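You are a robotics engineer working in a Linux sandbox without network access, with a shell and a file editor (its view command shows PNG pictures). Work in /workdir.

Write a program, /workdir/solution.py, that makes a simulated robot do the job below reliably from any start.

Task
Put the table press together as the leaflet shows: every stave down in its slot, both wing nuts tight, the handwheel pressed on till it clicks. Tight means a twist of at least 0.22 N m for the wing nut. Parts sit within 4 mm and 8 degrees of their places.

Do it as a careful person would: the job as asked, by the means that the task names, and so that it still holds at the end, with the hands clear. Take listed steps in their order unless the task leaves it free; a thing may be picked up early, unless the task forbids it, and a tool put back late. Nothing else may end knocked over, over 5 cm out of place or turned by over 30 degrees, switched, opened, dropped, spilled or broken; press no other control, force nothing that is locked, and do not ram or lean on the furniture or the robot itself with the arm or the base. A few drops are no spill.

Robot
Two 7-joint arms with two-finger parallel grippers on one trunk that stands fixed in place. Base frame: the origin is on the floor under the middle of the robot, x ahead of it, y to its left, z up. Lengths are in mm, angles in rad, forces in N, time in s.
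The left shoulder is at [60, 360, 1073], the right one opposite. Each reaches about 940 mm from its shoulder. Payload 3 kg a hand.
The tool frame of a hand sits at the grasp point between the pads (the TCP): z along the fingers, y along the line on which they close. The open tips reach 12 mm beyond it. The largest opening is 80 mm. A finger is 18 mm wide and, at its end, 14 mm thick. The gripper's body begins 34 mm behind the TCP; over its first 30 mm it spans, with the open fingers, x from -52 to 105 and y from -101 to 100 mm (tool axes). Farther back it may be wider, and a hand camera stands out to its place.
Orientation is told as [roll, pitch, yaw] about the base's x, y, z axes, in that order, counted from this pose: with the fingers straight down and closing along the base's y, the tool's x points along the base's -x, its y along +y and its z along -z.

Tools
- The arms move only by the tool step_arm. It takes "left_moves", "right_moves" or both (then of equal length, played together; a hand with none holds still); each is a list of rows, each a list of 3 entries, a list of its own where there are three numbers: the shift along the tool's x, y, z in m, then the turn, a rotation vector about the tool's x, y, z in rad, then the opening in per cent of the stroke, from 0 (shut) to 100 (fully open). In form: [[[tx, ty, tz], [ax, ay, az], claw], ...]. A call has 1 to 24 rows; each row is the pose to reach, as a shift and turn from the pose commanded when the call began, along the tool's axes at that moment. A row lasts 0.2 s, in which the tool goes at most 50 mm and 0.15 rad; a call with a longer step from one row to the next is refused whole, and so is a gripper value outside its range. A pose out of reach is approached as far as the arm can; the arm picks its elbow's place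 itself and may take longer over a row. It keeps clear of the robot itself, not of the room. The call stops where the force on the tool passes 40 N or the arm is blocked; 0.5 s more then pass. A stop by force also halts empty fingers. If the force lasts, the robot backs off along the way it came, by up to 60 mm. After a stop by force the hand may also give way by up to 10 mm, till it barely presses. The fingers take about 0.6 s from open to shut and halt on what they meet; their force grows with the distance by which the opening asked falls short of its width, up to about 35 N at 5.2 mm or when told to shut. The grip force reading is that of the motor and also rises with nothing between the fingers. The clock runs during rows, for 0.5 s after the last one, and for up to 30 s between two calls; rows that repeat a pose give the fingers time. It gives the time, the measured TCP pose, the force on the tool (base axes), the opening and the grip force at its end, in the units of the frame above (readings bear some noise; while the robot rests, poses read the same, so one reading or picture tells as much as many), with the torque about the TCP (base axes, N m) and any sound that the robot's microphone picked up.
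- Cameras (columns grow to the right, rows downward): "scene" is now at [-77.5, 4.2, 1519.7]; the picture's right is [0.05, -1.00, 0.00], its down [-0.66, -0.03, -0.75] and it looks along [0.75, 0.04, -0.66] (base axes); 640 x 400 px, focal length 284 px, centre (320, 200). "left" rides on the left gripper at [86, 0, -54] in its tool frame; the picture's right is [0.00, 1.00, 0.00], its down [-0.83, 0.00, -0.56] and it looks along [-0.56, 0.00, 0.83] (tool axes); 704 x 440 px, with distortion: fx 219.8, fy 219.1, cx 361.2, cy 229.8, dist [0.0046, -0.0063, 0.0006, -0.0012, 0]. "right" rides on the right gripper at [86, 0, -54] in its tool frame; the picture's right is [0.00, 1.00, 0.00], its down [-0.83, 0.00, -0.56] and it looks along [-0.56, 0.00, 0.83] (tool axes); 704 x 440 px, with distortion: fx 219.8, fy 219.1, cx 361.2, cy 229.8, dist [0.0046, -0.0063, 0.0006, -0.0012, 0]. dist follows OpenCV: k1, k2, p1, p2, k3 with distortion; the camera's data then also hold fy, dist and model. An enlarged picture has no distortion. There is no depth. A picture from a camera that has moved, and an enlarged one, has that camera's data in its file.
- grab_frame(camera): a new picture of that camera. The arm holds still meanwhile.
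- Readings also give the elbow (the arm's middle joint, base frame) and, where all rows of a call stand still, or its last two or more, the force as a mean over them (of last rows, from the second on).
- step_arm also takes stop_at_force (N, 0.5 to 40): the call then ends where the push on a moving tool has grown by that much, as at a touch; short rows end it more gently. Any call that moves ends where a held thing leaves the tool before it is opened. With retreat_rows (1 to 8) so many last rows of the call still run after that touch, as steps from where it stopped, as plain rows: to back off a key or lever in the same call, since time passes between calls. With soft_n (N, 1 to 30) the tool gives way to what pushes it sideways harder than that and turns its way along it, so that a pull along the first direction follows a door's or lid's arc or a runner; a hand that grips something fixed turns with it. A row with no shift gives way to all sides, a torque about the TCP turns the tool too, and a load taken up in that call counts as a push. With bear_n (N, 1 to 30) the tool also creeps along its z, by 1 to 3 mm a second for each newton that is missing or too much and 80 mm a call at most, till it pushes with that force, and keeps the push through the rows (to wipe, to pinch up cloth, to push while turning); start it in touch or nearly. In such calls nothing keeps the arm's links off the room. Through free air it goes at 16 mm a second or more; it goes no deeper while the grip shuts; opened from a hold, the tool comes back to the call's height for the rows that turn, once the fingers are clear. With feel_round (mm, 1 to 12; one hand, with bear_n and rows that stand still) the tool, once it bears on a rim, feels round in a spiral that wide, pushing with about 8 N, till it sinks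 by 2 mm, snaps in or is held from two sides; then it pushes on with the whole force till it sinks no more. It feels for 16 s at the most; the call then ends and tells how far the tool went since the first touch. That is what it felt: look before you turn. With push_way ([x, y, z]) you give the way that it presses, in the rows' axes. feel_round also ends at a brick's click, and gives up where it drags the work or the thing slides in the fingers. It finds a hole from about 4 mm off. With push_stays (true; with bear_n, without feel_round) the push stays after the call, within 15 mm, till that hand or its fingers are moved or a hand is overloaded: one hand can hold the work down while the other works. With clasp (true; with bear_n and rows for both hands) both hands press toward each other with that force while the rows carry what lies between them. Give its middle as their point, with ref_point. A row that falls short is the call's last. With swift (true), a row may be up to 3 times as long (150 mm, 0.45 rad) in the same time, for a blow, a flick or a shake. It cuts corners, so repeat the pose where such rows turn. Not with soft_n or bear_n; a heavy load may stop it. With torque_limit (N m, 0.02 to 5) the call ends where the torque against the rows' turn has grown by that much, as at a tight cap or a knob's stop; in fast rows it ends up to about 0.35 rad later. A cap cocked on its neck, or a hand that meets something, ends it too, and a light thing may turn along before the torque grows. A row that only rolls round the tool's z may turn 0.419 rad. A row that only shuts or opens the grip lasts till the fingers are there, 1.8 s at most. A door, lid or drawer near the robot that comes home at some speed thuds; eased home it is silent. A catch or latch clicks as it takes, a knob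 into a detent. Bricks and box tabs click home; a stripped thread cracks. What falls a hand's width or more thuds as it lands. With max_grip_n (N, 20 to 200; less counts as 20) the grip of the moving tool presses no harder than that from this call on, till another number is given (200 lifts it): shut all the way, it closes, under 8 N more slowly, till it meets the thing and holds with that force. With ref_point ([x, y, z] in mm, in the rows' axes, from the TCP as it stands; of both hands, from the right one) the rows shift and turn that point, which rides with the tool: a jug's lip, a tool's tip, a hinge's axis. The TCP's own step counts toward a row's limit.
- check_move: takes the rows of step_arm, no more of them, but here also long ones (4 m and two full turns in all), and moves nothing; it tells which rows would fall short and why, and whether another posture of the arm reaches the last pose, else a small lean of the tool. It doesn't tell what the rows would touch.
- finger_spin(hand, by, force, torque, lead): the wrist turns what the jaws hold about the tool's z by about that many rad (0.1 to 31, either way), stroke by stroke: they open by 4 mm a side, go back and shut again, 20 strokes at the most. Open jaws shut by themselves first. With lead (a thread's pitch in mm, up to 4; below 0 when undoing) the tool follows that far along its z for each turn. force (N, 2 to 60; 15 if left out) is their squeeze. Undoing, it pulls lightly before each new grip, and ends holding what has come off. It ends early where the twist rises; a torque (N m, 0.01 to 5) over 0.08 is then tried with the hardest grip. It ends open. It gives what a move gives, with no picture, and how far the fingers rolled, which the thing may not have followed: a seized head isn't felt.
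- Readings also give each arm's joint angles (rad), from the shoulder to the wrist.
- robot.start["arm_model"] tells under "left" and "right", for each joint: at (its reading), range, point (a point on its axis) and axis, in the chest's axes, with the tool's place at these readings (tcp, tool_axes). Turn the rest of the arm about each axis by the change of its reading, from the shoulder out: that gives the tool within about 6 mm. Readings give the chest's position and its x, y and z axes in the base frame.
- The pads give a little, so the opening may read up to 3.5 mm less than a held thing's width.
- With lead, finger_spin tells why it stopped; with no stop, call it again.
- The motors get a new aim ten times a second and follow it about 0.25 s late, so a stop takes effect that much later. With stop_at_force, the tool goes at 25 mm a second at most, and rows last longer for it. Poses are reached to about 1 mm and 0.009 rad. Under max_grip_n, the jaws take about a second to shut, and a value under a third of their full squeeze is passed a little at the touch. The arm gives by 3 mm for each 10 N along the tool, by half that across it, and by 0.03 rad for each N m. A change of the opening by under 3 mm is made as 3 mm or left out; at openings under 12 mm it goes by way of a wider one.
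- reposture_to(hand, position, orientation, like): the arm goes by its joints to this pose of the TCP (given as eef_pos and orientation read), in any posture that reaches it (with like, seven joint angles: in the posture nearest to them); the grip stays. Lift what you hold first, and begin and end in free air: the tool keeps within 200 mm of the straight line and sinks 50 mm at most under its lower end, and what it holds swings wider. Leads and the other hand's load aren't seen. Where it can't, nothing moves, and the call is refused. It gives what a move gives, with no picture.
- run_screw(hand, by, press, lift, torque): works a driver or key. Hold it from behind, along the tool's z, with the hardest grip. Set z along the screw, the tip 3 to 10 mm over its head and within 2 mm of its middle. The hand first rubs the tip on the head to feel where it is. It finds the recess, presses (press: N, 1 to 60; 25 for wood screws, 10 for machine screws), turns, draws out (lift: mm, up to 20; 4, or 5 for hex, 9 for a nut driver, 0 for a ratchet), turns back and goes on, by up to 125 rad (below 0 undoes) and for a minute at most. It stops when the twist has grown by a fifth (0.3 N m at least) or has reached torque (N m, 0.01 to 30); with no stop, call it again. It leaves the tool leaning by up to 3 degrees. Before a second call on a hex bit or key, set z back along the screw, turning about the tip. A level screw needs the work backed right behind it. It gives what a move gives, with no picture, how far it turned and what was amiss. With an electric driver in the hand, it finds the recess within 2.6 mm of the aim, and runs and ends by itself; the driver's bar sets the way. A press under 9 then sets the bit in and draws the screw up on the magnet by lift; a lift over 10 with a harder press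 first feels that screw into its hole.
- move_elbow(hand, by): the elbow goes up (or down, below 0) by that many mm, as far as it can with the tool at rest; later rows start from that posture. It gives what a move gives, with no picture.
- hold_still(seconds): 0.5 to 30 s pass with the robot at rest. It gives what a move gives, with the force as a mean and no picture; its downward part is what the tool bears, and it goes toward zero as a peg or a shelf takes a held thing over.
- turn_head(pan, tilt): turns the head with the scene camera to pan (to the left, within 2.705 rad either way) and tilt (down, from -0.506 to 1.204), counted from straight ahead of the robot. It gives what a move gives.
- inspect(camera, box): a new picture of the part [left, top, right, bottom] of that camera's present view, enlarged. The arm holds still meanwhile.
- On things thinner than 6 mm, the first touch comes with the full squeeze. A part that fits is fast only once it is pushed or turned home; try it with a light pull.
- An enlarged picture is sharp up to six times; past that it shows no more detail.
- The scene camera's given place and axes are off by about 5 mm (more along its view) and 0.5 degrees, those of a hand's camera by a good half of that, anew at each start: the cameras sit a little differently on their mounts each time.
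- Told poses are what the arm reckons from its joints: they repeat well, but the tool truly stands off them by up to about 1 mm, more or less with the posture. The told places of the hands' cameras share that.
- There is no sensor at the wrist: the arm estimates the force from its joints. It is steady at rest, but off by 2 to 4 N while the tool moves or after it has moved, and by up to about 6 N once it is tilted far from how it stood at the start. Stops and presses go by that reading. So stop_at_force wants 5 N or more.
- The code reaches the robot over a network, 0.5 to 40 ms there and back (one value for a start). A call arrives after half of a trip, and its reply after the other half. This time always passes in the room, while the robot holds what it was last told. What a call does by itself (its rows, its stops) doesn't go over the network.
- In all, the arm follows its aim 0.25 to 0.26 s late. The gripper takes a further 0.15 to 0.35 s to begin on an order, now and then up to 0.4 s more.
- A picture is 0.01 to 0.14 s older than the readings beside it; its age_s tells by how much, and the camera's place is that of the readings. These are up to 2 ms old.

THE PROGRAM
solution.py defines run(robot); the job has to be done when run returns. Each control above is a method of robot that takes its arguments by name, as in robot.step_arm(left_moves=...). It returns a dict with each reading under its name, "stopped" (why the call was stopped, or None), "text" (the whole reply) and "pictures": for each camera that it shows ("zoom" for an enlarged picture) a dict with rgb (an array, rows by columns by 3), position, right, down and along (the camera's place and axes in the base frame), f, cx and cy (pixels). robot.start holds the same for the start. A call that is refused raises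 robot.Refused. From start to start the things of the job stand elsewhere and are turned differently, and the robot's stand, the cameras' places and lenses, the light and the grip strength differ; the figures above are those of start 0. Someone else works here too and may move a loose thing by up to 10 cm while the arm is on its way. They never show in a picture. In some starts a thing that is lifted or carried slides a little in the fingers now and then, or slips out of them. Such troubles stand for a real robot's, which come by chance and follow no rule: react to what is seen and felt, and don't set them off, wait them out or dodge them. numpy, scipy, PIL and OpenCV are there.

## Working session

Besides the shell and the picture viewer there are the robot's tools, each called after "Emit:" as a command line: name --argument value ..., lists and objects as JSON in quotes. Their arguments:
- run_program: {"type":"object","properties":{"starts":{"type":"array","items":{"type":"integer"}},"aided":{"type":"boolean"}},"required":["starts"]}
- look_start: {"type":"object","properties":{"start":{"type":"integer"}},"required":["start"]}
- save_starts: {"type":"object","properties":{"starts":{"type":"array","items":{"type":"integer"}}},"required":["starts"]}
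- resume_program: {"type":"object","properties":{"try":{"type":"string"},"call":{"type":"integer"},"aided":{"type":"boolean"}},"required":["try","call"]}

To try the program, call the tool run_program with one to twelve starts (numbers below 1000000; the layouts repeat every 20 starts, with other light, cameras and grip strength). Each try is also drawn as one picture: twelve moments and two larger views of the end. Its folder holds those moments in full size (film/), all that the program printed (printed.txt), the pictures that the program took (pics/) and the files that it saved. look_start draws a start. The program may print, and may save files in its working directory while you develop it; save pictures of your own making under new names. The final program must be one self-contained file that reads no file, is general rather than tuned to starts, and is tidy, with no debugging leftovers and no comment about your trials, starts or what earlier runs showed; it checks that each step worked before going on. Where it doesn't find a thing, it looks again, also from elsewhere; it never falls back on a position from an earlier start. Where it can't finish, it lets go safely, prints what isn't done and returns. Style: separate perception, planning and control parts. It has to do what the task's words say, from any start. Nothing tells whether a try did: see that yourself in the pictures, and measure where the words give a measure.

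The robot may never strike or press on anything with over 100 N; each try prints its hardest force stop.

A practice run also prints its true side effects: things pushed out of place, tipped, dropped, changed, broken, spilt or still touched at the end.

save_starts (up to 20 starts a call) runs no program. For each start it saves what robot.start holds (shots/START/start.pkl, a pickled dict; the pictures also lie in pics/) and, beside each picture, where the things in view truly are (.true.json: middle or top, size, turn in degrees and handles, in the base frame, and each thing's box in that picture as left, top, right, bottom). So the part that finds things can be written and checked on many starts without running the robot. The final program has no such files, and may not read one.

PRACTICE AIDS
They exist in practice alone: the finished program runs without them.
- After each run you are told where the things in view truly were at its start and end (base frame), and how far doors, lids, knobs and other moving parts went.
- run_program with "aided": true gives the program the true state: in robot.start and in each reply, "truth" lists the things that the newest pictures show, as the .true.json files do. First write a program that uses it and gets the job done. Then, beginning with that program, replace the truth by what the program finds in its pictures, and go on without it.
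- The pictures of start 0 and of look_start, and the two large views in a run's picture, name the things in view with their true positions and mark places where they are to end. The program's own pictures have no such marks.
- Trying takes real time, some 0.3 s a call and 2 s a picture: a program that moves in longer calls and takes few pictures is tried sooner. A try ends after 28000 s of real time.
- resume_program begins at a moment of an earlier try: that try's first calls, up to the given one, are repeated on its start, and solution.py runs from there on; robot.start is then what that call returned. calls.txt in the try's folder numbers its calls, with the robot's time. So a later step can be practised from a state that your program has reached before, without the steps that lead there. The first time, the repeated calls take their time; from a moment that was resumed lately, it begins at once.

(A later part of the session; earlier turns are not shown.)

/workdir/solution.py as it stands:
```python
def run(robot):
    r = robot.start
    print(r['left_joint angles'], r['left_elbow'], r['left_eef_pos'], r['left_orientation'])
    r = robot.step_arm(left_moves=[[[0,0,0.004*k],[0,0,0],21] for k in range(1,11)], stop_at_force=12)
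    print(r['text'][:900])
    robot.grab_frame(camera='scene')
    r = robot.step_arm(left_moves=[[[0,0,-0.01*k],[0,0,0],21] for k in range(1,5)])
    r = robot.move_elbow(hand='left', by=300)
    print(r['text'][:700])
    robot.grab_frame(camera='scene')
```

```bash
cd /workdir; ls; wc -l src/*.py; cat dev/log.py; cat dev/build.py
```

```text
dev
pics
runs
shots
solution.py
src
start0
   497 src/a_geometry.py
   552 src/b_perception.py
   682 src/c_planning.py
   329 src/d_control.py
   451 src/e_job.py
  2511 total
# development only: logging and state snapshots around the job
import time, pickle, os, sys
np.set_printoptions(precision=1, suppress=True, linewidth=200)
LOG = {'calls': 0, 't0': time.time()}
def show(at): return f"{at[:3,3]}r{np.degrees(Rotation.from_matrix(at[:3,:3]).as_euler('xyz'))}"
def say(*a): print(f"[{LOG['calls']}]", *a, flush=True)
_call, _reaches, _match, _find, _plan_next, _step, _cal = Body.call, Arm.reaches, match, find, plan_next, Job.advance, calibrate
def call(self, name, **k):
    r = _call(self, name, **k); LOG['calls'] += 1; LOG['clock'] = r.get('clock', LOG.get('clock')); LOG['truth'] = r.get('truth')
    extra = r.get('heard') or ''
    if any('out of reach' in q for q in r): say('SHORT', [v for q, v in r.items() if 'out of reach' in q][0][:150])
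    if name == 'step_arm' and (r['stopped'] and 'changed by as' not in r['stopped'] or extra):
        s = 'left' if 'left_moves' in k else 'right'
        say('STOP', (r['stopped'] or '')[:70], extra, 'F', np.array(r[s + '_wrist_force']), 'p', np.array(r[s + '_eef_pos']), 'w', r[s + '_gripper_width'])
    return r
def reaches(self, poses):
    ok = _reaches(self, poses); LOG['calls'] += 1
    if not ok and LOG.get('short') != show(poses[-1]):
        LOG['short'] = show(poses[-1]); say('falls short', self.side, show(self.aim), show(poses[-1]), self.reading('joint angles').round(2).tolist(), str(LOG['check'].get(self.side + ' hand would fall short'))[:260])
    return ok
_ask = Body.ask
def ask(self, name, **k):
    r = _ask(self, name, **k)
    if name == 'check_move': LOG['check'] = r
    if name == 'reposture_to': s = k['hand']; say('  reposture', s, np.round(self.reply[s + '_joint angles'], 1), '->', np.round(r[s + '_joint angles'], 1), r['stopped'] or '')
    return r
Body.ask = ask
def match(view, thing, spans, frame=None, keep=3):
    m = _match(view, thing, spans, frame, keep)
    if not LOG.get('quiet'): say(f'  see {thing.shape.name} d{show(inverse(thing.at) @ m.at)} s={m.support:.2f} n={m.count}')
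    return m
_held = match_held; HELD = []
def match_held(view, thing, tool):
    LOG['quiet'] = 1; m = _held(view, thing, tool); LOG['quiet'] = 0
    HELD.append(dict(call=LOG['calls'], name=thing.shape.name, at=thing.at, tool=tool, cam=view.at, found=m.at, support=m.support, truth=LOG.get('truth'),
                     screens=[(t.shape.name, t.at) for t in view.screens_of(thing)][:-1], width=view.screens[-1].shape.solids[0, 1] * 2 - 14))
    pickle.dump(HELD, open('held.pkl', 'wb'))
    say(f'  held {thing.shape.name} d{show(inverse(thing.at) @ m.at)} s={m.support:.2f} n={m.count}', true_of(thing.shape, m.at)); return m
def true_of(shape, at):
    c = carry(at, np.array([0, 0, (shape.balls[:, 2].max() + shape.balls[:, 2].min()) / 2]))
    T = [t for t in LOG.get('truth') or [] if t['name'] == shape.name]
    if not T: return ''
    t = min(T, key=lambda t: np.linalg.norm(t['centre'] - c))
    return f"TRUE-est {t['centre'] - c} " + str({k: v for k, v in t.items() if k not in ('name', 'centre', 'box', 'size', 'boxes')})[:90]
def find(thing, looks):
    LOG['quiet'] = 1; ms = _find(thing, looks); LOG['quiet'] = 0; m = ms[0]
    say(f'  find {thing.shape.name} {show(m.at)} s={m.support:.2f} n={m.count}'); return ms
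_fallen = find_fallen
def find_fallen(thing, views, area, likely):
    pickle.dump(dict(name=thing.shape.name, area=area, likely=likely, truth=LOG.get('truth'), screens=[(t.shape.name, t.at) for t in views[-1].screens_of(thing)],
                     views=[(v.picture, v.at, v.screens[-1].at if v.screens[-1].shape.name == 'fingers' else None) for v in views]), open(f"fallen{LOG['calls']}.pkl", 'wb'))
    t0 = time.time(); LOG['quiet'] = 1; m = _fallen(thing, views, area, likely); LOG['quiet'] = 0
    say(f'  fallen {thing.shape.name} {show(m.at)} s={m.support:.2f} n={m.count} views={len(views)} {time.time()-t0:.0f}s', true_of(thing.shape, m.at)); return m
_view = View.__init__
def view_init(self, picture, *a): _view(self, picture, *a); self.picture = picture
View.__init__ = view_init
def calibrate(*a):
    LOG['quiet'] = 1; r = _cal(*a); LOG['quiet'] = 0; say('calib', show(r[0]), show(r[1])); return r
def plan_next(things, parts, goals):
    t0 = time.time(); t = _plan_next(things, parts, goals)
    say('plan', t and f"{t.side} {t.thing.shape.name} at {t.start[:2,3]} h{t.grip.tool[2,3]:.0f} tilt {np.degrees(math.acos(-t.grip.tool[2,2])):.0f} lean {t.goal.lean/DEG:.0f} cost {t.cost:.0f}" + ('' if t.goals is goals else f' {"DRAG" if t.dragged else "RELAY"} w{t.grip.width} {show(t.goal.at)}'), f'{time.time()-t0:.0f}s')
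    return t
def traced(cls, name, after):
    old = getattr(cls, name)
    def new(self, *a, **k):
        r = old(self, *a, **k); say(' ', name, after(self, r, *a)); return r
    setattr(cls, name, new)
_open = Arm.set_opening
def set_opening(self, o, **k):
    _open(self, o, **k)
    if o == 0: say('  shut w=', self.width, 'F', self.reading('wrist_force'))
Arm.set_opening = set_opening
traced(Arm, 'sink', lambda s, r, *a: f'{r} ' + (f"{(s.tool @ s.load.grip - LOG['goal'].at)[:3,3]}" if s.load and 'goal' in LOG else ''))
traced(Arm, 'wiggle', lambda s, r, *a: a)
traced(Arm, 'twist_about', lambda s, r, *a: f'{r:.2f} w={s.width}')
_insert = Arm.insert
def insert(self, goal, p): LOG['goal'] = goal; return _insert(self, goal, p)
_init = Setback.__init__
def setback(self, *a):
    _init(self, *a); say('SETBACK', *a)
    LOG['setbacks'] = LOG.get('setbacks', 0) + 1
    if LOG['setbacks'] > MAX_SETBACKS or time.time() - LOG['t0'] > MAX_REAL: raise SystemExit
MAX_SETBACKS = 7
SHAPES = {s.name: s for s in (BASE, STAVE, RACK, PLATE, HOOP, HEAD, BOARD, WASHER, NUT, WHEEL, LEAFLET)}
def snapshot(job):
    T = job.things; ix = lambda t: None if t is None else T.index(t)
    return dict(things=[(t.shape.name, t.at, ix(t.holder)) for t in T], tight=[ix(v) for v in job.tight], lenses=job.body.lenses,
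                scene=job.body.scene_mount, arms={s: (a.mount, a.aim, a.opening) for s, a in job.body.arms.items()}, calls=LOG['calls'])
def restore(job, d):
    T = job.things; T += [Thing(SHAPES[n], at) for n, at, _ in d['things']]
    for t, (_, _, h) in zip(T, d['things']): t.holder = None if h is None else T[h]
    job.tight = [T[v] for v in d.get('tight', [])]; job.body.lenses = d['lenses']; job.body.scene_mount = d['scene']; LOG['calls'] = d['calls']
    for s, a in job.body.arms.items(): a.mount, a.aim, a.opening = d['arms'][s]
_open_steps = Job.open_steps
Job.open_steps = lambda self: [s for s in _open_steps(self) if [t[0] for t in STEPS].index(s[0]) not in SKIP]
MAX_REAL = 3600
def step(self):
    name = self.open_steps()[0][0]
    if STOP_AT and STOP_AT in name or time.time() - LOG['t0'] > MAX_REAL: say('TIME/STOP'); raise SystemExit
    k = [s[0] for s in STEPS].index(name)
    if k > LOG.get('k', -1): LOG['k'] = k; pickle.dump(snapshot(self), open(f'state{k}.pkl', 'wb'))
    say(f"=== {k} {name} clock={LOG.get('clock')} real={time.time()-LOG['t0']:.0f}")
    return _step(self)
Body.call, Arm.reaches, Arm.insert, Job.advance, Setback.__init__ = call, reaches, insert, step, setback
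CPU = {}
def timed(name, f):
    def g(*a, **k):
        t = time.process_time()
        try: return f(*a, **k)
        finally: CPU[name] = CPU.get(name, 0) + time.process_time() - t
    return g
plan_next, match, find, find_fallen, plan_posture = (timed(n, f) for n, f in (('plan', plan_next), ('match', match), ('find', find), ('fallen', find_fallen), ('posture', plan_posture)))
Arm.follow_route = timed('route', Arm.follow_route)
def run(robot):
    job = Job(robot)
    if RESUME: restore(job, pickle.load(open(RESUME, 'rb'))); job.scout.survey = lambda: None
    try: job.run()
    except SystemExit: pass
    say(f"end clock={LOG.get('clock')} real={time.time()-LOG['t0']:.0f} cpu={time.process_time():.0f}", {k: round(v) for k, v in CPU.items()})
    print('.' * int(os.environ.get('PAD', 3000)))
"""python3 dev/build.py [-|dev [RUN K] [stop=NAME] [extra.py]]: writes solution.py; also /tmp/press.py (library only)."""
import sys,glob,pickle
lib=''.join(open(f).read() for f in sorted(glob.glob('/workdir/src/[a-z]_*.py')))
open('/tmp/press.py','w').write(lib)
a=sys.argv[1:]
if a[:1]==['-']: sys.exit()
if a[:1]==['dev']:
    skip=[int(k) for x in a if x.startswith('skip=') for r in x[5:].split(',') for k in range(int(r.split('-')[0]),int(r.split('-')[-1])+1)]
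    stop=[x[5:] for x in a if x.startswith('stop=')]; extra=[x for x in a if x.endswith('.py')]; a=[x for x in a if '=' not in x and x not in extra]
    path=None
    if len(a)>1:
        path=sorted(glob.glob(f'/workdir/runs/{a[1]}*'))[0]+f'/state{a[2]}.pkl'; print(path,'call',pickle.load(open(path,'rb'))['calls'])
    lib+=f'\n\nRESUME, STOP_AT, SKIP = {path!r}, {stop[0] if stop else None!r}, {skip!r}\n'+open('/workdir/dev/log.py').read()+''.join(open(x).read() for x in extra)
open('/workdir/solution.py','w').write(lib)
```

```bash
cd /workdir; cat src/e_job.py
```

```text
# =============================================================================
# The job: the leaflet's steps, each one checked before the next
# =============================================================================

STRIPS = [((560, 1020), (y - 190, y + 190)) for y in (-380, 0, 380)]
SEEN, SEEN_AFAR = 0.55, 0.42
ATTEMPTS, MOVES = 5, 90


class Scout:
    """Points the cameras, and keeps the bench up to date with what they show."""

    def __init__(self, body, bench):
        self.body, self.bench, self.things = body, bench, bench.things

    def use(self, side):
        return self.body.use(side, self.things)

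    def face(self, side, target, distance, yaw=0, elevation=60):
        """Brings a hand's camera to look at a point from this distance; the angles are in degrees."""
        tool = vantage(Room(self.things), side, target, distance, yaw * DEG, elevation * DEG)
        if tool is None:
            raise Setback(f"the {side} hand can't get a view")
        arm = self.use(side)
        arm.opening = 80.0
        arm.travel(self.things, tool)
        return arm

    def scene_looks(self):
        self.use(None)
        return [(self.body.look(np.array([[x0, (y0 + y1) / 2, TABLE], [x1, (y0 + y1) / 2, TABLE + 140]]), self.things),
                 ((x0, x1), (y0, y1))) for (x0, x1), (y0, y1) in STRIPS]

    def hand_looks(self):
        looks = []
        for area in STRIPS:
            middle = np.r_[np.mean(area, 1), TABLE]
            arm = self.face("left" if middle[1] > 0 else "right", middle, 430)
            looks.append((arm.look(np.array(list(product(*area, [TABLE]))), self.things), area))
        return looks

    def look_around(self, middle, half, distance):
        """Views of what lies within so many mm of a point: from three sides, and from the scene camera."""
        corners, views = middle + np.array(list(product((-half, half), (-half, half), (0, 30)))), []
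        for yaw in (-70, 0, 70):
            side = "left" if middle[1] > 0.5 * distance * math.sin(yaw * DEG) else "right"
            with suppress(Setback):
                views.append(self.face(side, middle, distance, yaw).look(corners, self.things))
        self.use(None)
        return views + [self.body.look(corners, self.things)]

    def locate(self, thing, looks):
        """Searches the whole table for a thing: with the scene camera, then with the hands'."""
        found = find(thing, looks)[0]
        if found.support < SEEN_AFAR and self.things:
            found = find(thing, self.hand_looks())[0]
        if found.support < SEEN_AFAR:
            raise Setback(f"the {thing.shape.name} isn't to be seen")
        return found.at

    def survey(self):
        """Finds everything on the table, and calibrates the cameras."""
        bench = self.bench
        for arm in self.body.arms.values():
            arm.move(PARKS[arm.side])
        looks = self.scene_looks()
        for shape in (BASE, RACK, BOARD, HOOP, WHEEL, PLATE, HEAD):
            bench.add(shape, self.locate(Thing(shape.joined(STOCK.get(shape, [])), np.eye(4)), looks))
        behind = ((bench.base.place[0] + 130, bench.base.place[0] + 390), (-260, 260))
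        view = self.body.look(np.array(list(product(*behind, (TABLE, TABLE + 300)))), self.things)
        found = find(Thing(LEAFLET, np.eye(4)), [(view, behind)])[0]
        if found.support > 0.3:
            bench.add(LEAFLET, found.at)
        marks = [bench.base, *bench.loose()]
        from_afar = [thing.centre for thing in marks]
        for side, way in (("right", -1), ("left", 1)):
            arm, at = self.calibrate(side, way)
            if side == "right":
                for thing in others(self.things, bench.base):
                    thing.at = shifted(thing.at, (at[:3, 3] - bench.base.place) * (1, 1, 0))
                bench.base.at = level(at, TABLE)
            bench.base.at = bench.base.at @ upright(yaw=yaw_of(inverse(bench.base.at) @ at) / 2)
            arm.adopt(bench.base.place - at[:3, 3])
            self.face(side, bench.base.place + (0, 250 * way, 0), 430)
            for thing in bench.loose():
                if (thing.place - bench.base.place)[1] * way > 0:
                    self.sight(arm, thing, 16)
        self.body.align_scene_camera(from_afar, [thing.centre for thing in marks])

    def calibrate(self, side, way):
        """Measures how a hand's camera sits on its mount; gives the arm, and the base's pose as that arm reckons it."""
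        base, views = self.bench.base, []
        corners = carry(base.at, np.array(list(product((-110, 110), (-130, 130), [50]))))
        for yaw, elevation in ((0, 55), (-70 * way, 60), (20 * way, 42)):
            arm = self.face(side, base.place + 50 * UP, 300, yaw, elevation)
            views.append(arm.look(corners, self.things))
        guess = Thing(BASE, base.at, includes=(base,))
        at, arm.mount = calibrate(views, guess, arm.look(Thing(PADS, arm.tool).surroundings(10), []))
        if min(match([view], replace(guess, at=at), (1, 1, 1, 0.005, 0.005, 0.005)).support for view in views) < SEEN:
            raise Setback("the base can't be measured")
        return arm, at

    def glance(self, arm, thing, span):
        """The best match for a thing within a span of where it is expected."""
        whole = self.bench.whole(thing)
        spin = 0.005 if thing.shape.symmetry == ROUND else 0.55 if thing.shape is WHEEL else 0.1
        view = arm.look(whole.surroundings(span + 8), self.things)
        return match([view], whole, (span, span, 1, 0.005, 0.005, spin), pose(thing.place))

    def sight(self, arm, thing, span):
        """Measures a thing that is within a span of where it is expected; tells if it is."""
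        found = self.glance(arm, thing, span)
        if found.support >= SEEN:
            self.bench.put(thing, found.at)
        return found.support >= SEEN

    def free_seats(self, thing):
        """Poses in which a fallen part may have ended up in the press or the rack."""
        seats = [seat for _, seat in self.bench.seats(thing.shape)]
        if thing.shape is NUT:
            seats = [raised(at, THREAD_LENGTH / 2) for seat in seats for at in spun(seat, 12)[:6]]
        rivals = others(self.bench.all(thing.shape), thing)
        return [at for at in seats if all(gap_between(at, other.at) > 12 for other in rivals)]

    def recover(self, thing, guess, half):
        """Searches round a guessed pose for a part that may lie anyhow, then from nearer; tells if it is found."""
        for span, distance, least in ((half, 340, SEEN_AFAR), (20, 150 + 2 * thing.shape.radius, SEEN)):
            middle = carry(guess, thing.shape.centre)
            middle[2] = min(middle[2], TABLE + 30 if span > 50 else math.inf)
            likely = [at for at in [guess, *self.free_seats(thing)]
                      if np.abs(carry(at, thing.shape.centre) - middle)[:2].max() < span]
            found = find_fallen(thing, self.look_around(middle, span + thing.shape.radius + 10, distance),
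                                [(x - span, x + span) for x in middle[:2]], likely)
            if found.support < least:
                return False
            guess = found.at
        self.bench.lodge(thing, guess)
        return True

    def clues(self, thing, looks):
        """Poses round which a fallen part may be, with spans: where it was lost, and whatever looks like it."""
        if any(gap_between(thing.at, seat) < 12 for seat in self.free_seats(thing)):
            yield thing.at, 20
        yield thing.at, 170 if thing.shape is STAVE else 130
        yield from ((found.at, 45) for found in find(thing, looks)[:2])
        yield from ((found.at, 45) for found in find(thing, self.hand_looks())[:2])

    def take_stock(self, missed=None):
        """Looks the table over, and finds the things again that aren't where they were."""
        looks = self.scene_looks()
        for thing in sorted(self.bench.loose(), key=lambda thing: thing.astray):
            whole = self.bench.whole(thing)
            views = [view for view, area in looks if area[1][0] <= thing.place[1] < area[1][1]]
            if thing.shape in SMALL or thing.shape in GRIPS and (thing.astray or thing.toppled):
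                if not any(self.recover(thing, *clue) for clue in self.clues(thing, looks)):
                    raise Setback(f"the {thing.shape.name} is lost")
            elif (thing is missed or thing.astray
                  or match(views, whole, (5, 5, 2, 0.01, 0.01, 0.05)).support < SEEN_AFAR):
                thing.astray = True
                self.bench.put(thing, self.locate(whole, looks))
                thing.astray = False

    def measure_load(self, arm, margin):
        """Sees how the part sits in the fingers; gives the view, and whether the part was clear in it."""
        load = arm.load
        load.thing.at = arm.tool @ load.grip
        view = arm.look(load.thing.surroundings(margin), self.things)
        found = match_held(view, load.thing, arm.tool)
        if found.support >= SEEN_AFAR:
            load.grip, load.thing.at = inverse(arm.tool) @ found.at, found.at
        return view, found.support >= SEEN_AFAR

    def check_seat(self, arm, thing, seat):
        """Measures a part that was put into a seat; tells how far above that it is."""
        thing.at, thing.holder, thing.astray = pose(seat[:3, 3], level(thing.at)[:3, :3]), None, True
        arm.travel(self.things, backed_off(Room(self.things), arm.side, arm.aim, arm.opening))
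        view = arm.look(thing.surroundings(20), self.things)

        def higher(by, spans):
            return match([view], Thing(thing.shape, raised(thing.at, by), includes=(thing,)), spans)

        if thing.shape is NUT:
            found = max((higher(THREAD_LENGTH / 2, (span, span, 7, 0.02, 0.02, 1.6)) for span in (1.2, 3.5)),
                        key=lambda found: min(found.support, 0.8))
        else:
            found = higher(0, (3, 3, 3, 0.04, 0.04, 0.03))
            proud = higher(10, (3, 3, 12, 0.1, 0.1, 0.03)) if found.support < 0.85 else found
            found = proud if proud.support > found.support + 0.1 else found
        if found.support < SEEN:
            raise Setback(f"the {thing.shape.name} isn't seen in its place")
        self.bench.lodge(thing, found.at)
        return (found.at - seat)[2, 3]


class Job:
    """Puts the parts in, one after the other."""

    def __init__(self, robot):
        self.body, self.bench = Body(robot), Bench()
        self.scout, self.things = Scout(self.body, self.bench), self.bench.things
        self.tight, self.freed = [], None

    def approach(self, transfer):
        """Goes to just above a part, with two looks on the way; tells whether it is where the plan took it to be."""
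        arm, thing, before = self.scout.use(transfer.side), transfer.thing, transfer.thing.at
        sought = thing.holder or thing
        above = raised(transfer.start @ transfer.grip.tool, 40)
        arm.opening = transfer.grip.opening
        if sought is self.bench.base:
            arm.travel(self.things, above)
            return True
        arm.travel(self.things, backed_off(Room(others(self.things, thing)), arm.side, above, arm.opening))
        if self.scout.sight(arm, sought, 8) or self.scout.sight(arm, sought, 22):
            after = shifted(before, thing.place - before[:3, 3]) if thing.shape is WHEEL else thing.at
            if gap_between(before, after) > 3.5 or angle_between(before, after) > 0.05:
                return False
            transfer.start = after @ inverse(before) @ transfer.start
            arm.move(raised(transfer.start @ transfer.grip.tool, 40), pace=0.6)
            found = self.scout.glance(arm, sought, 3)
            if found.support >= SEEN_AFAR or found.count < 25:
                return True
            arm.rise(30)
        self.scout.take_stock(missed=sought)
        return False

    def take(self, transfer):
        """Grasps a part and lifts it; gives the arm."""
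        arm, thing = self.body.arms[transfer.side], transfer.thing
        tool = transfer.start @ transfer.grip.tool
        arm.grasp(thing, tool, transfer.grip)
        thing.holder = None
        arm.move(raised(tool, 20), pace=0.15)
        arm.move(raised(tool, lift_of(thing)), pace=0.6)
        return arm

    def drag(self, transfer):
        """Moves a part along the table: in the fingers, or with their tips."""
        arm, thing = self.body.arms[transfer.side], transfer.thing
        tool, shift = transfer.start @ transfer.grip.tool, (transfer.goal.at - transfer.start)[:3, 3] * (1, 1, 0)
        if transfer.grip.width:
            arm.grasp(thing, tool, transfer.grip)
            arm.move(shifted(tool, shift), pace=0.2)
            arm.release()
            arm.rise(45)
        else:
            arm.shove(tool, shift)
            thing.at, thing.astray = shifted(thing.at, shift / 2), True
            self.scout.take_stock()

    def hover(self, arm, goals, goal):
        """Carries the load to above a goal, or above a better one if it has slid in the fingers; gives that goal."""
        load = arm.load
        for _ in range(ATTEMPTS):
            if not goal:
                grip = Grip(inverse(load.grip), load.opening, load.width)
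                goal = best_goal(Room(others(self.things, load.thing)), arm.side, grip, goals)[0]
            if not goal:
                break
            before = load.grip
            arm.travel(self.things, raised(goal.at, goal.drop) @ inverse(load.grip))
            if not self.scout.measure_load(arm, 22)[1] and goal.holder and load.thing.shape is not STAVE:
                break
            if gap_between(before, load.grip) < 4.5 and angle_between(before, load.grip) < 0.06:
                arm.move(raised(goal.at, goal.drop) @ inverse(load.grip), pace=0.4)
                return goal
            goal = None
        raise Setback(f"the {load.thing.shape.name} sits badly in the fingers")

    def put_in(self, arm, goals, goal):
        """Puts the load, which hovers over a goal, into the base or the rack; lets go, and looks at it."""
        thing, holder = arm.load.thing, goal.holder
        for attempt, pecks in enumerate(PECKS):
            if attempt:
                arm.rise(goal.drop - goal.entry - 3)
                goal = self.hover(arm, goals, goal)
            arm.move(raised(goal.at, goal.entry + 9) @ inverse(arm.load.grip), pace=0.4)
            seen = match([self.scout.measure_load(arm, 45)[0]], holder, (1.5, 1.5, 1, 0.004, 0.004, 0.006))
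            aimed = goal.moved(seen.at @ inverse(holder.at)) if seen.support > 0.65 and seen.count > 60 else goal
            if arm.insert(aimed, pecks):
                break
        else:
            raise Setback(f"the {thing.shape.name} doesn't go in")
        if thing.shape is WHEEL and not arm.press_till_click():
            raise Setback("the handwheel doesn't click")
        nudge, opening = None, None
        if goal.lean:
            nudge, opening, _ = nudge_pose(Room(others(self.things, thing)), arm.side, arm.tool, aimed, 0)
            if nudge is None:
                raise Setback("there is no room to stand the stave up")
        arm.release(opening)
        thing.at, thing.holder = goal.rest, holder if thing.shape is WHEEL else None
        thing.astray = not thing.holder
        if goal.lean:
            arm.move(nudge, pace=0.08)
        arm.rise(40)
        if thing.astray:
            self.scout.check_seat(arm, thing, goal.rest)
        if not thing.holder:
            raise Setback(f"the {thing.shape.name} isn't down")

    def put_down(self, arm, goals, goal=None):
        """Carries the load to one of the goals, and leaves it there."""
        thing, goal = arm.load.thing, self.hover(arm, goals, goal)
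        if goal.holder:
            self.put_in(arm, goals, goal)
        else:
            arm.sink(goal.drop + 25)
            arm.release()
            thing.at = goal.rest
            arm.rise(40)

    def carry_out(self, transfer):
        if not self.approach(transfer):
            return
        if transfer.dragged:
            self.drag(transfer)
        else:
            self.put_down(self.take(transfer), transfer.goals, transfer.goal)

    def bring_on(self, shape, place):
        """Makes one transfer on the way to having a part of this shape at a place of the base."""
        base = self.bench.base
        parts = sorted(others(self.bench.all(shape), *self.bench.held_by(base)),
                       key=lambda part: gap_between(part.at, base.at))
        urgent = [part for part in parts if part is self.freed] or [part for part in parts if not part.holder]
        transfer = plan_next(self.things, urgent[:1] or parts, goals_for(shape, base, place))
        if not transfer:
            raise Setback(f"no arm can bring the {shape.name} to its place")
        self.freed = transfer.frees or self.freed
        try:
            self.carry_out(transfer)
        except Setback:
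            transfer.thing.misses.append((transfer.side, transfer.start @ transfer.grip.tool))
            raise

    def run_down(self, nut, seat, room, height):
        """Cranks a wing nut down its stud from this height; gives the arm."""
        centre = seat[:3, 3] + 10.5 * UP
        posture = plan_posture(room, np.arange(-120, 121, 30) * DEG, lambda lean, yaw: [
            beside_hub(centre, lean, yaw, bearing) for bearing in np.arange(0, 360, 45) * DEG], 0)
        if not posture:
            raise Setback("no hand can go round the wing nut")
        side, lean, yaw = posture
        poses = [beside_hub(centre + UP * max(height - turns * THREAD_LEAD, 0), lean, yaw,
                            yaw_of(nut.at) + math.pi / 2 - 2 * math.pi * turns)
                 for turns in np.arange(0, THREAD_LENGTH / THREAD_LEAD + 2.5, 1 / 24)]
        arm = self.scout.use(side)
        arm.opening = 0.0
        arm.travel(self.things, raised(poses[0], 35))
        arm.crank(poses)
        return arm

    def twist_home(self, nut, seat, room):
        """One stroke on a wing nut that is down; gives the arm, and whether the nut got tight."""
        def stroke(lean, yaw, step=15):
            return [leaning(seat[:3, 3] + 6 * UP, lean, yaw - k * DEG) for k in range(0, 91, step)]

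        posture = plan_posture(room, yaw_of(nut.at) - 15 * DEG + np.array([0, math.pi]), stroke, FORK_OPENING + 5)
        if not posture:
            raise Setback("no hand can twist the wing nut")
        arm, poses = self.scout.use(posture[0]), stroke(*posture[1:], 5)
        arm.opening = FORK_OPENING
        arm.travel(self.things, raised(poses[0], 40))
        return arm, arm.twist(poses, seat[:3, 3])

    def tighten(self, nut, seat):
        """Runs a wing nut down and twists it, till it is seen to be down and felt to be tight."""
        room, height = Room(others(self.things, nut, *self.bench.all(WASHER))), THREAD_LENGTH
        for _ in range(ATTEMPTS):
            height = self.scout.check_seat(self.run_down(nut, seat, room, height), nut, seat)
            if height < 4:
                arm, tight = self.twist_home(nut, seat, room)
                height = self.scout.check_seat(arm, nut, seat)
                if tight and height < 3:
                    self.tight.append(nut)
                    return
        raise Setback("the wing nut doesn't get tight")

    def open_steps(self):
        """The leaflet's steps that are still to be done."""
        def done(shape, place):
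            part = self.bench.all(BASE) and self.bench.seated(shape, place)
            return part and (shape is not NUT or part in self.tight)

        return [step for step in STEPS if not done(*step[1:])]

    def advance(self):
        """Does the next thing for the first step that is open."""
        _, shape, place = self.open_steps()[0]
        nut = self.bench.seated(shape, place)
        if nut:
            self.tighten(nut, self.bench.base.at @ place)
        else:
            self.bring_on(shape, place)

    def free_hands(self):
        """Takes the hands up out of the work; what one of them holds is put aside."""
        for arm in self.body.arms.values():
            if arm.load and not arm.holding:
                lost = arm.load.thing
                arm.release()
                lost.at, lost.astray = raised(lost.at, TABLE - lost.balls()[:, 2].min()), True
            if not arm.parked:
                arm.rise(45)
            if arm.load:
                self.put_down(arm, righting_goals(self.things, arm.load.thing))

    def persist(self, action, regroup):
        """Does something; after a setback, it frees the hands, regroups and tries again."""
        for attempt in range(ATTEMPTS):
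            try:
                if attempt:
                    self.free_hands()
                    regroup()
                return action()
            except Setback as setback:
                trouble = setback
        raise trouble

    def withdraw(self):
        """Leaves both hands empty and parked; a part that can't be put aside is lowered where it is."""
        with suppress(Setback):
            self.free_hands()
        for arm in self.body.arms.values():
            if arm.load:
                with suppress(Setback):
                    arm.sink(arm.tool[2, 3] - TABLE)
                arm.release()
                arm.rise(45)
        self.scout.use(None)

    def run(self):
        try:
            self.persist(self.scout.survey, self.things.clear)
            for _ in range(MOVES):
                if self.open_steps():
                    self.persist(self.advance, self.scout.take_stock)
        except Setback as trouble:
            print(f"Stopped, because {trouble}.")
        if self.open_steps():
            print("Not done:", ", ".join(name for name, *_ in self.open_steps()))
        try:
            self.withdraw()
        except Setback as trouble:
            print(f"The hands aren't parked, because {trouble}.")


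def run(robot):
    Job(robot).run()
```

```bash
cd /workdir; cat src/d_control.py
```

```text
# =============================================================================
# Control: the arms, the grippers and the cameras
# =============================================================================

class Setback(Exception):
    """A step didn't go as planned."""


PARKS = {"left": tool_pose((420, 470, 1120), 0), "right": tool_pose((420, -470, 1120), 0)}
READY = {"left": tool_pose((620, 430, 1100), 0), "right": tool_pose((620, -430, 1100), 0)}
USUAL_JOINTS = [0.0, 0.1, 0.0, 1.7, 0.0, 1.4, 0.0]
PECKS = 1.1 * np.array([
    [(0, 0), (1, 0), (-1, 0), (0, 1), (0, -1)],
    [(0, 0), (2, 0.7), (-2, -0.7), (2, -0.7), (-2, 0.7)],
    [(0, 2), (0, -2), (3.5, 0), (-3.5, 0), (0, 0)]])
CREEP, SLOW = 0.035, 0.1
FORK_OPENING, TWIST_WANTED = 23.0, 0.5


class Arm:
    """One arm with its gripper and its camera."""

    def __init__(self, body, side):
        self.body, self.side = body, side
        self.opening = 80.0
        self.mount = np.eye(4)
        self.bias = np.zeros(3)
        self.load = None
        self.aim = self.tool

    def reading(self, name):
        return np.array(self.body.reply[f"{self.side}_{name}"])

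    @property
    def tool(self):
        rotation = Rotation.from_euler("xyz", self.reading("orientation")).as_matrix() @ FINGERS_DOWN
        return pose(self.reading("eef_pos") + self.bias, rotation)

    @property
    def width(self):
        return float(self.reading("gripper_width"))

    @property
    def downward(self):
        return (-UP @ self.aim[:3, :3]).tolist()

    @property
    def holding(self):
        return bool(self.load) and abs(self.width - self.load.width) < 3

    @property
    def parked(self):
        return gap_between(self.aim, PARKS[self.side]) < 20

    @property
    def contorted(self):
        joints = self.reading("joint angles")
        return abs(joints[0]) > 1.5 or abs(joints[2]) > 1.7

    def adopt(self, shift):
        """From now on adds a shift to this arm's own reckoning, so that both arms agree on where things are."""
        self.bias, self.aim = self.bias + shift, shifted(self.aim, shift)

    def twist_about(self, point):
        """The torque on the tool about the upright line through this point, in N m."""
        lever = (self.tool[:3, 3] - point) / 1000
        return float((self.reading("torque") + np.cross(lever, self.reading("wrist_force")))[2])

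    def look(self, points, things):
        if self.load:
            self.load.thing.at = self.tool @ self.load.grip
        picture = self.body.zoom(self.side, self.tool @ CAMERA_IN_TOOL, points)
        picture = dict(picture, position=picture["position"] + self.bias)
        return View(picture, self.mount, things + [Thing(fingers_shape(round(self.width)), self.tool)])

    def rows(self, poses):
        rows, turned = [], np.zeros(3)
        for step in inverse(self.aim) @ np.array(poses):
            short = Rotation.from_matrix(step[:3, :3]).as_rotvec()
            turned = min((short, short - 2 * math.pi * unit(short)), key=lambda way: np.linalg.norm(way - turned))
            rows.append([(step[:3, 3] / 1000).tolist(), turned.tolist(), self.opening / 0.8])
        return {f"{self.side}_moves": rows}

    def play(self, poses, **options):
        """Runs through the poses, a row each; tells whether it was stopped or fell short."""
        while poses:
            count = next((k for k, p in enumerate(poses[:24]) if k and angle_between(self.aim, p) > 2.6), 24)
            rows, poses = poses[:count], poses[count:]
            reply = self.body.call("step_arm", **self.rows(rows), **options)
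            short = any("out of reach" in key for key in reply)
            self.aim = self.tool if reply["stopped"] or short else rows[-1]
            if self.load and not self.holding:
                raise Setback(f"the {self.load.thing.shape.name} slipped out of the fingers")
            if reply["stopped"] or gap_between(self.aim, rows[-1]) + 100 * angle_between(self.aim, rows[-1]) > 8:
                return True
        return False

    def reaches(self, poses):
        poses = poses[::-math.ceil(len(poses) / 24)][::-1]
        return f"{self.side} hand would fall short" not in self.body.ask("check_move", **self.rows(poses))

    def glide(self, *corners, pace=1.0, **options):
        return self.play(sampled(self.side, [self.aim, *corners], 48 * pace, 0.14 * pace), **options)

    def move(self, *corners, pace=1.0, **options):
        """A glide that is to meet nothing; the reckoned aim is then drawn toward where the tool is read to be."""
        if self.glide(*corners, pace=pace, **options):
            raise Setback(f"the {self.side} hand was stopped on its way")
        tool = self.tool
        far = gap_between(tool, self.aim) > 1.6 or angle_between(tool, self.aim) > 0.013
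        self.aim = between(self.side, self.aim, tool, [1.0 if far else 0.2])[0]

    def follow_route(self, things, end):
        """Goes to a pose by a way that is free of the things; tells whether there was one."""
        room = Room(others(things, self.load.thing) if self.load else things)
        for corners in room.routes(self.side, self.aim, end, max(self.opening, self.width), self.load):
            if self.reaches(sampled(self.side, [self.aim, *corners], 48, 0.14)):
                self.move(*corners)
                return True
        return False

    def get_ready(self, things):
        """Takes the arm's usual posture, high over its own side of the table."""
        if self.parked or self.follow_route(things, READY[self.side]):
            self.body.call("reposture_to", hand=self.side, position=READY[self.side][:3, 3].tolist(),
                           orientation=[0, 0, 0], like=USUAL_JOINTS)
            self.aim = self.tool

    def lift_elbow(self):
        """Brings the elbow back over the line from shoulder to wrist, where the plans take it to be."""
        shoulder = SHOULDERS[self.side]
        across = unit(np.cross(wrist_of(self.side, self.aim)[0] - shoulder, UP))
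        if not self.parked and abs(across @ (self.reading("elbow") - shoulder)) > 60:
            self.body.call("move_elbow", hand=self.side, by=200)
            self.aim = self.tool

    def travel(self, things, end):
        if self.parked:
            self.get_ready(things)
        if not self.follow_route(things, end):
            self.get_ready(things)
            if not self.follow_route(things, end):
                raise Setback(f"the {self.side} hand finds no free way")
        self.lift_elbow()

    def bring(self, point, target):
        """Shifts the tool so that a point of its frame comes as near to the target as the motors allow."""
        self.play([shifted(self.tool, target - carry(self.tool, point))] * 2)

    def set_opening(self, opening, **options):
        self.opening = float(np.clip(opening, 0, 80))
        self.play([self.aim], **options)

    def grasp(self, thing, tool, grip):
        """Comes down around a part and shuts the fingers on it; if they land on it, they try a little to the side."""
        for aside in (0, 4.5, -4.5):
            aimed = tool @ upright(y=aside)
            if aside:
                self.move(raised(self.aim, 6), raised(aimed, (self.aim - aimed)[2, 3] + 6), pace=SLOW)
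            if not self.glide(aimed, pace=SLOW, stop_at_force=12) or gap_between(self.tool, aimed) < 3.5:
                break
        else:
            raise Setback(f"the fingers met something beside the {thing.shape.name}")
        if aside:
            self.move(tool, pace=SLOW, stop_at_force=12)
        self.set_opening(0)
        if abs(self.width - grip.width + 0.6) > 2.5:
            self.set_opening(grip.opening)
            raise Setback(f"the fingers missed the {thing.shape.name}")
        self.load = Load(thing, inverse(grip.tool), self.width, grip.opening)

    def release(self, opening=None):
        load, self.load = self.load, None
        load.thing.at = self.tool @ load.grip
        self.set_opening(opening or load.opening)

    def rise(self, height):
        """Goes straight up, as far as the arm can, gently at first."""
        self.glide(raised(self.aim, min(height, 15)), pace=0.2)
        self.glide(raised(self.aim, max(height - 15, 0)), pace=0.5)

    def sink(self, depth, force=8):
        """Creeps straight down until something pushes back; tells whether it did."""
        return self.glide(raised(self.tool, -depth), pace=CREEP, stop_at_force=force)

    def wiggle(self, width):
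        """Rocks the tool to and fro in all directions while it presses down lightly."""
        top = self.tool
        self.play([pose(top[:3, 3] + width * math.sin(k * math.pi / 4) * turn("z", k * math.pi / 12)[:, 0] - 2 * UP,
                        turn("z", 0.01 * width * math.sin(1.1 * k)) @ top[:3, :3]) for k in range(24)])

    def height_over(self, goal):
        return (self.tool @ self.load.grip - goal.at)[2, 3]

    def feel_length(self, goal):
        """Sets a stave's foot on the rim of its slot, which tells how far it has slid in the fingers."""
        across = unit(goal.at[:3, 1] * (1, 1, 0))
        aside = 3.5 * across * math.copysign(1, across @ goal.at[:3, 2])
        above = raised(shifted(goal.at @ inverse(self.load.grip), aside), max(self.height_over(goal), 0) + goal.entry)
        self.move(raised(self.aim, (above - self.aim)[2, 3]), above, pace=0.2)
        if self.sink(self.height_over(goal) + 12):
            self.load.grip = self.load.grip @ upright(z=(goal.entry - self.height_over(goal)) / goal.at[2, 2])
        self.move(raised(self.aim, 4), pace=SLOW)

    def insert(self, goal, pecks):
        """Lowers the load into its goal; where it meets an edge, it tries again a little to the side."""
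        doubtful = 0 if self.load.slid else 1
        for count, peck in enumerate(pecks):
            if self.load.thing.shape is STAVE and count == doubtful:
                self.feel_length(goal)
            home = goal.at @ inverse(self.load.grip)
            across = unit(home[:3, 1] * (1, 1, 0))
            aside = peck @ (np.cross(across, UP), across) + (goal.entry + 3) * UP
            self.play([shifted(home, aside)] * 2)
            self.bring(self.load.grip[:3, 3], goal.at[:3, 3] + aside)
            self.sink(self.height_over(goal) + 7)
            if self.load.thing.shape is NUT and self.height_over(goal) > goal.slack / 2:
                self.play([self.aim] * 2, bear_n=8, feel_round=4, push_way=self.downward)
                self.aim = self.tool
            for width in (1.0, 1.6, 2.2):
                if goal.slack < self.height_over(goal) < goal.entry - 2:
                    self.wiggle(width)
                    self.sink(self.height_over(goal) + 7)
            if self.height_over(goal) <= max(goal.slack, goal.entry / 2):
                return True
            self.glide(raised(self.aim, max(goal.entry - self.height_over(goal), 0) + 3), pace=SLOW)
        return False

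    def shove(self, tool, shift):
        """Shut fingertips come down behind a part, or on it, and take it along."""
        self.glide(tool, pace=SLOW, stop_at_force=10)
        if gap_between(self.tool, tool) < 4.5:
            self.glide(shifted(tool, shift), pace=SLOW, stop_at_force=14)
            self.glide(shifted(self.aim, 2 * UP - 4 * unit(shift)), pace=SLOW)
        self.rise(45)

    def press_till_click(self):
        clicks = self.body.clicks
        for force in (20, 28, 36):
            self.sink(30, force)
            if self.body.clicks > clicks:
                return True
        return False

    def crank(self, poses):
        """Shut fingers go round a wing nut and push it along, till it stops them twice at the same place."""
        self.move(poses[0], pace=SLOW, stop_at_force=10)
        done, stops = 0, [-math.inf]
        while done < len(poses) and (len(stops) < 2 or stops[-1] - stops[-2] > 2):
            rows = poses[done:done + 20]
            if self.play(rows, stop_at_force=11):
                stops.append(done + int(np.argmin([gap_between(self.tool, row) for row in rows])))
                done = max(stops[-1] - 3, 0)
                self.play(poses[done:stops[-1] + 1][::-1])
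            else:
                done += len(rows)
        self.move(raised(self.aim, 30), pace=0.3)

    def twist(self, poses, centre):
        """Open fingers turn both wings of a nut, step by step; tells whether the twist got high enough."""
        self.move(poses[0], pace=SLOW, stop_at_force=10)
        twists = [self.twist_about(centre)]
        for k in range(1, len(poses)):
            self.play([poses[k]] * 2)
            twists.append(self.twist_about(centre))
            spread = self.width - FORK_OPENING
            tight = spread > 4.2 or k > 5 and np.mean(twists[-2:]) - np.mean(twists[:4]) >= TWIST_WANTED
            if tight:
                break
        self.play(poses[max(k - 5, 0):k][::-1])
        self.move(raised(self.aim, 35), pace=0.3)
        return tight


class Body:
    """The robot, with its latest readings."""

    def __init__(self, robot):
        self.robot = robot
        self.reply = dict(robot.start)
        self.arms = {side: Arm(self, side) for side in SHOULDERS}
        self.lenses = dict(robot.start["pictures"])
        self.scene_mount = np.eye(4)
        self.clicks = 0

    def ask(self, name, **arguments):
        try:
            return getattr(self.robot, name)(**arguments)
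        except self.robot.Refused as refusal:
            raise Setback(f"{name} was refused ({refusal})") from refusal

    def call(self, name, **arguments):
        reply = self.ask(name, **arguments)
        self.reply.update(reply)
        self.clicks += bool(re.search("snap|click", str(reply.get("heard"))))
        return reply

    def use(self, side, things):
        """Gives that arm in a good posture, with the other one out of the way."""
        for arm in self.arms.values():
            if arm.side != side and not arm.parked:
                arm.travel(things, PARKS[arm.side])
        if side and self.arms[side].contorted:
            self.arms[side].get_ready(things)
        return self.arms.get(side)

    def align_scene_camera(self, seen, true):
        """Corrects the way the scene camera looks, given points as it saw them and as they truly are."""
        told = camera_pose(self.lenses["scene"])
        rays = [unit(carry(inverse(told), np.array(points))) for points in (true, seen)]
        self.scene_mount = pose(rotation=Rotation.align_vectors(*rays)[0].as_matrix()) @ self.scene_mount

    def look(self, points, things):
        picture = self.zoom("scene", camera_pose(self.lenses["scene"]), points)
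        return View(picture, self.scene_mount, things)

    def zoom(self, camera, at, points):
        """An enlarged picture that shows these points, from a camera that stands at this pose."""
        lens = self.lenses[camera]
        size = np.array(lens["rgb"].shape[1::-1], float)
        seen = carry(inverse(at), points)
        pixels = seen[:, :2] / np.maximum(seen[:, 2:], 20) * lens["f"] + (lens["cx"], lens["cy"])
        low, high = np.clip(pixels.min(0), 0, size), np.clip(pixels.max(0), 0, size)
        half = size / 2 * np.clip(((high - low) / size).max(), 1 / 6, 0.9)
        middle = np.clip((low + high) / 2, half, size - half)
        box = np.round(np.r_[middle - half, middle + half]).astype(int).tolist()
        return self.call("inspect", camera=camera, box=box)["pictures"]["zoom"]
```

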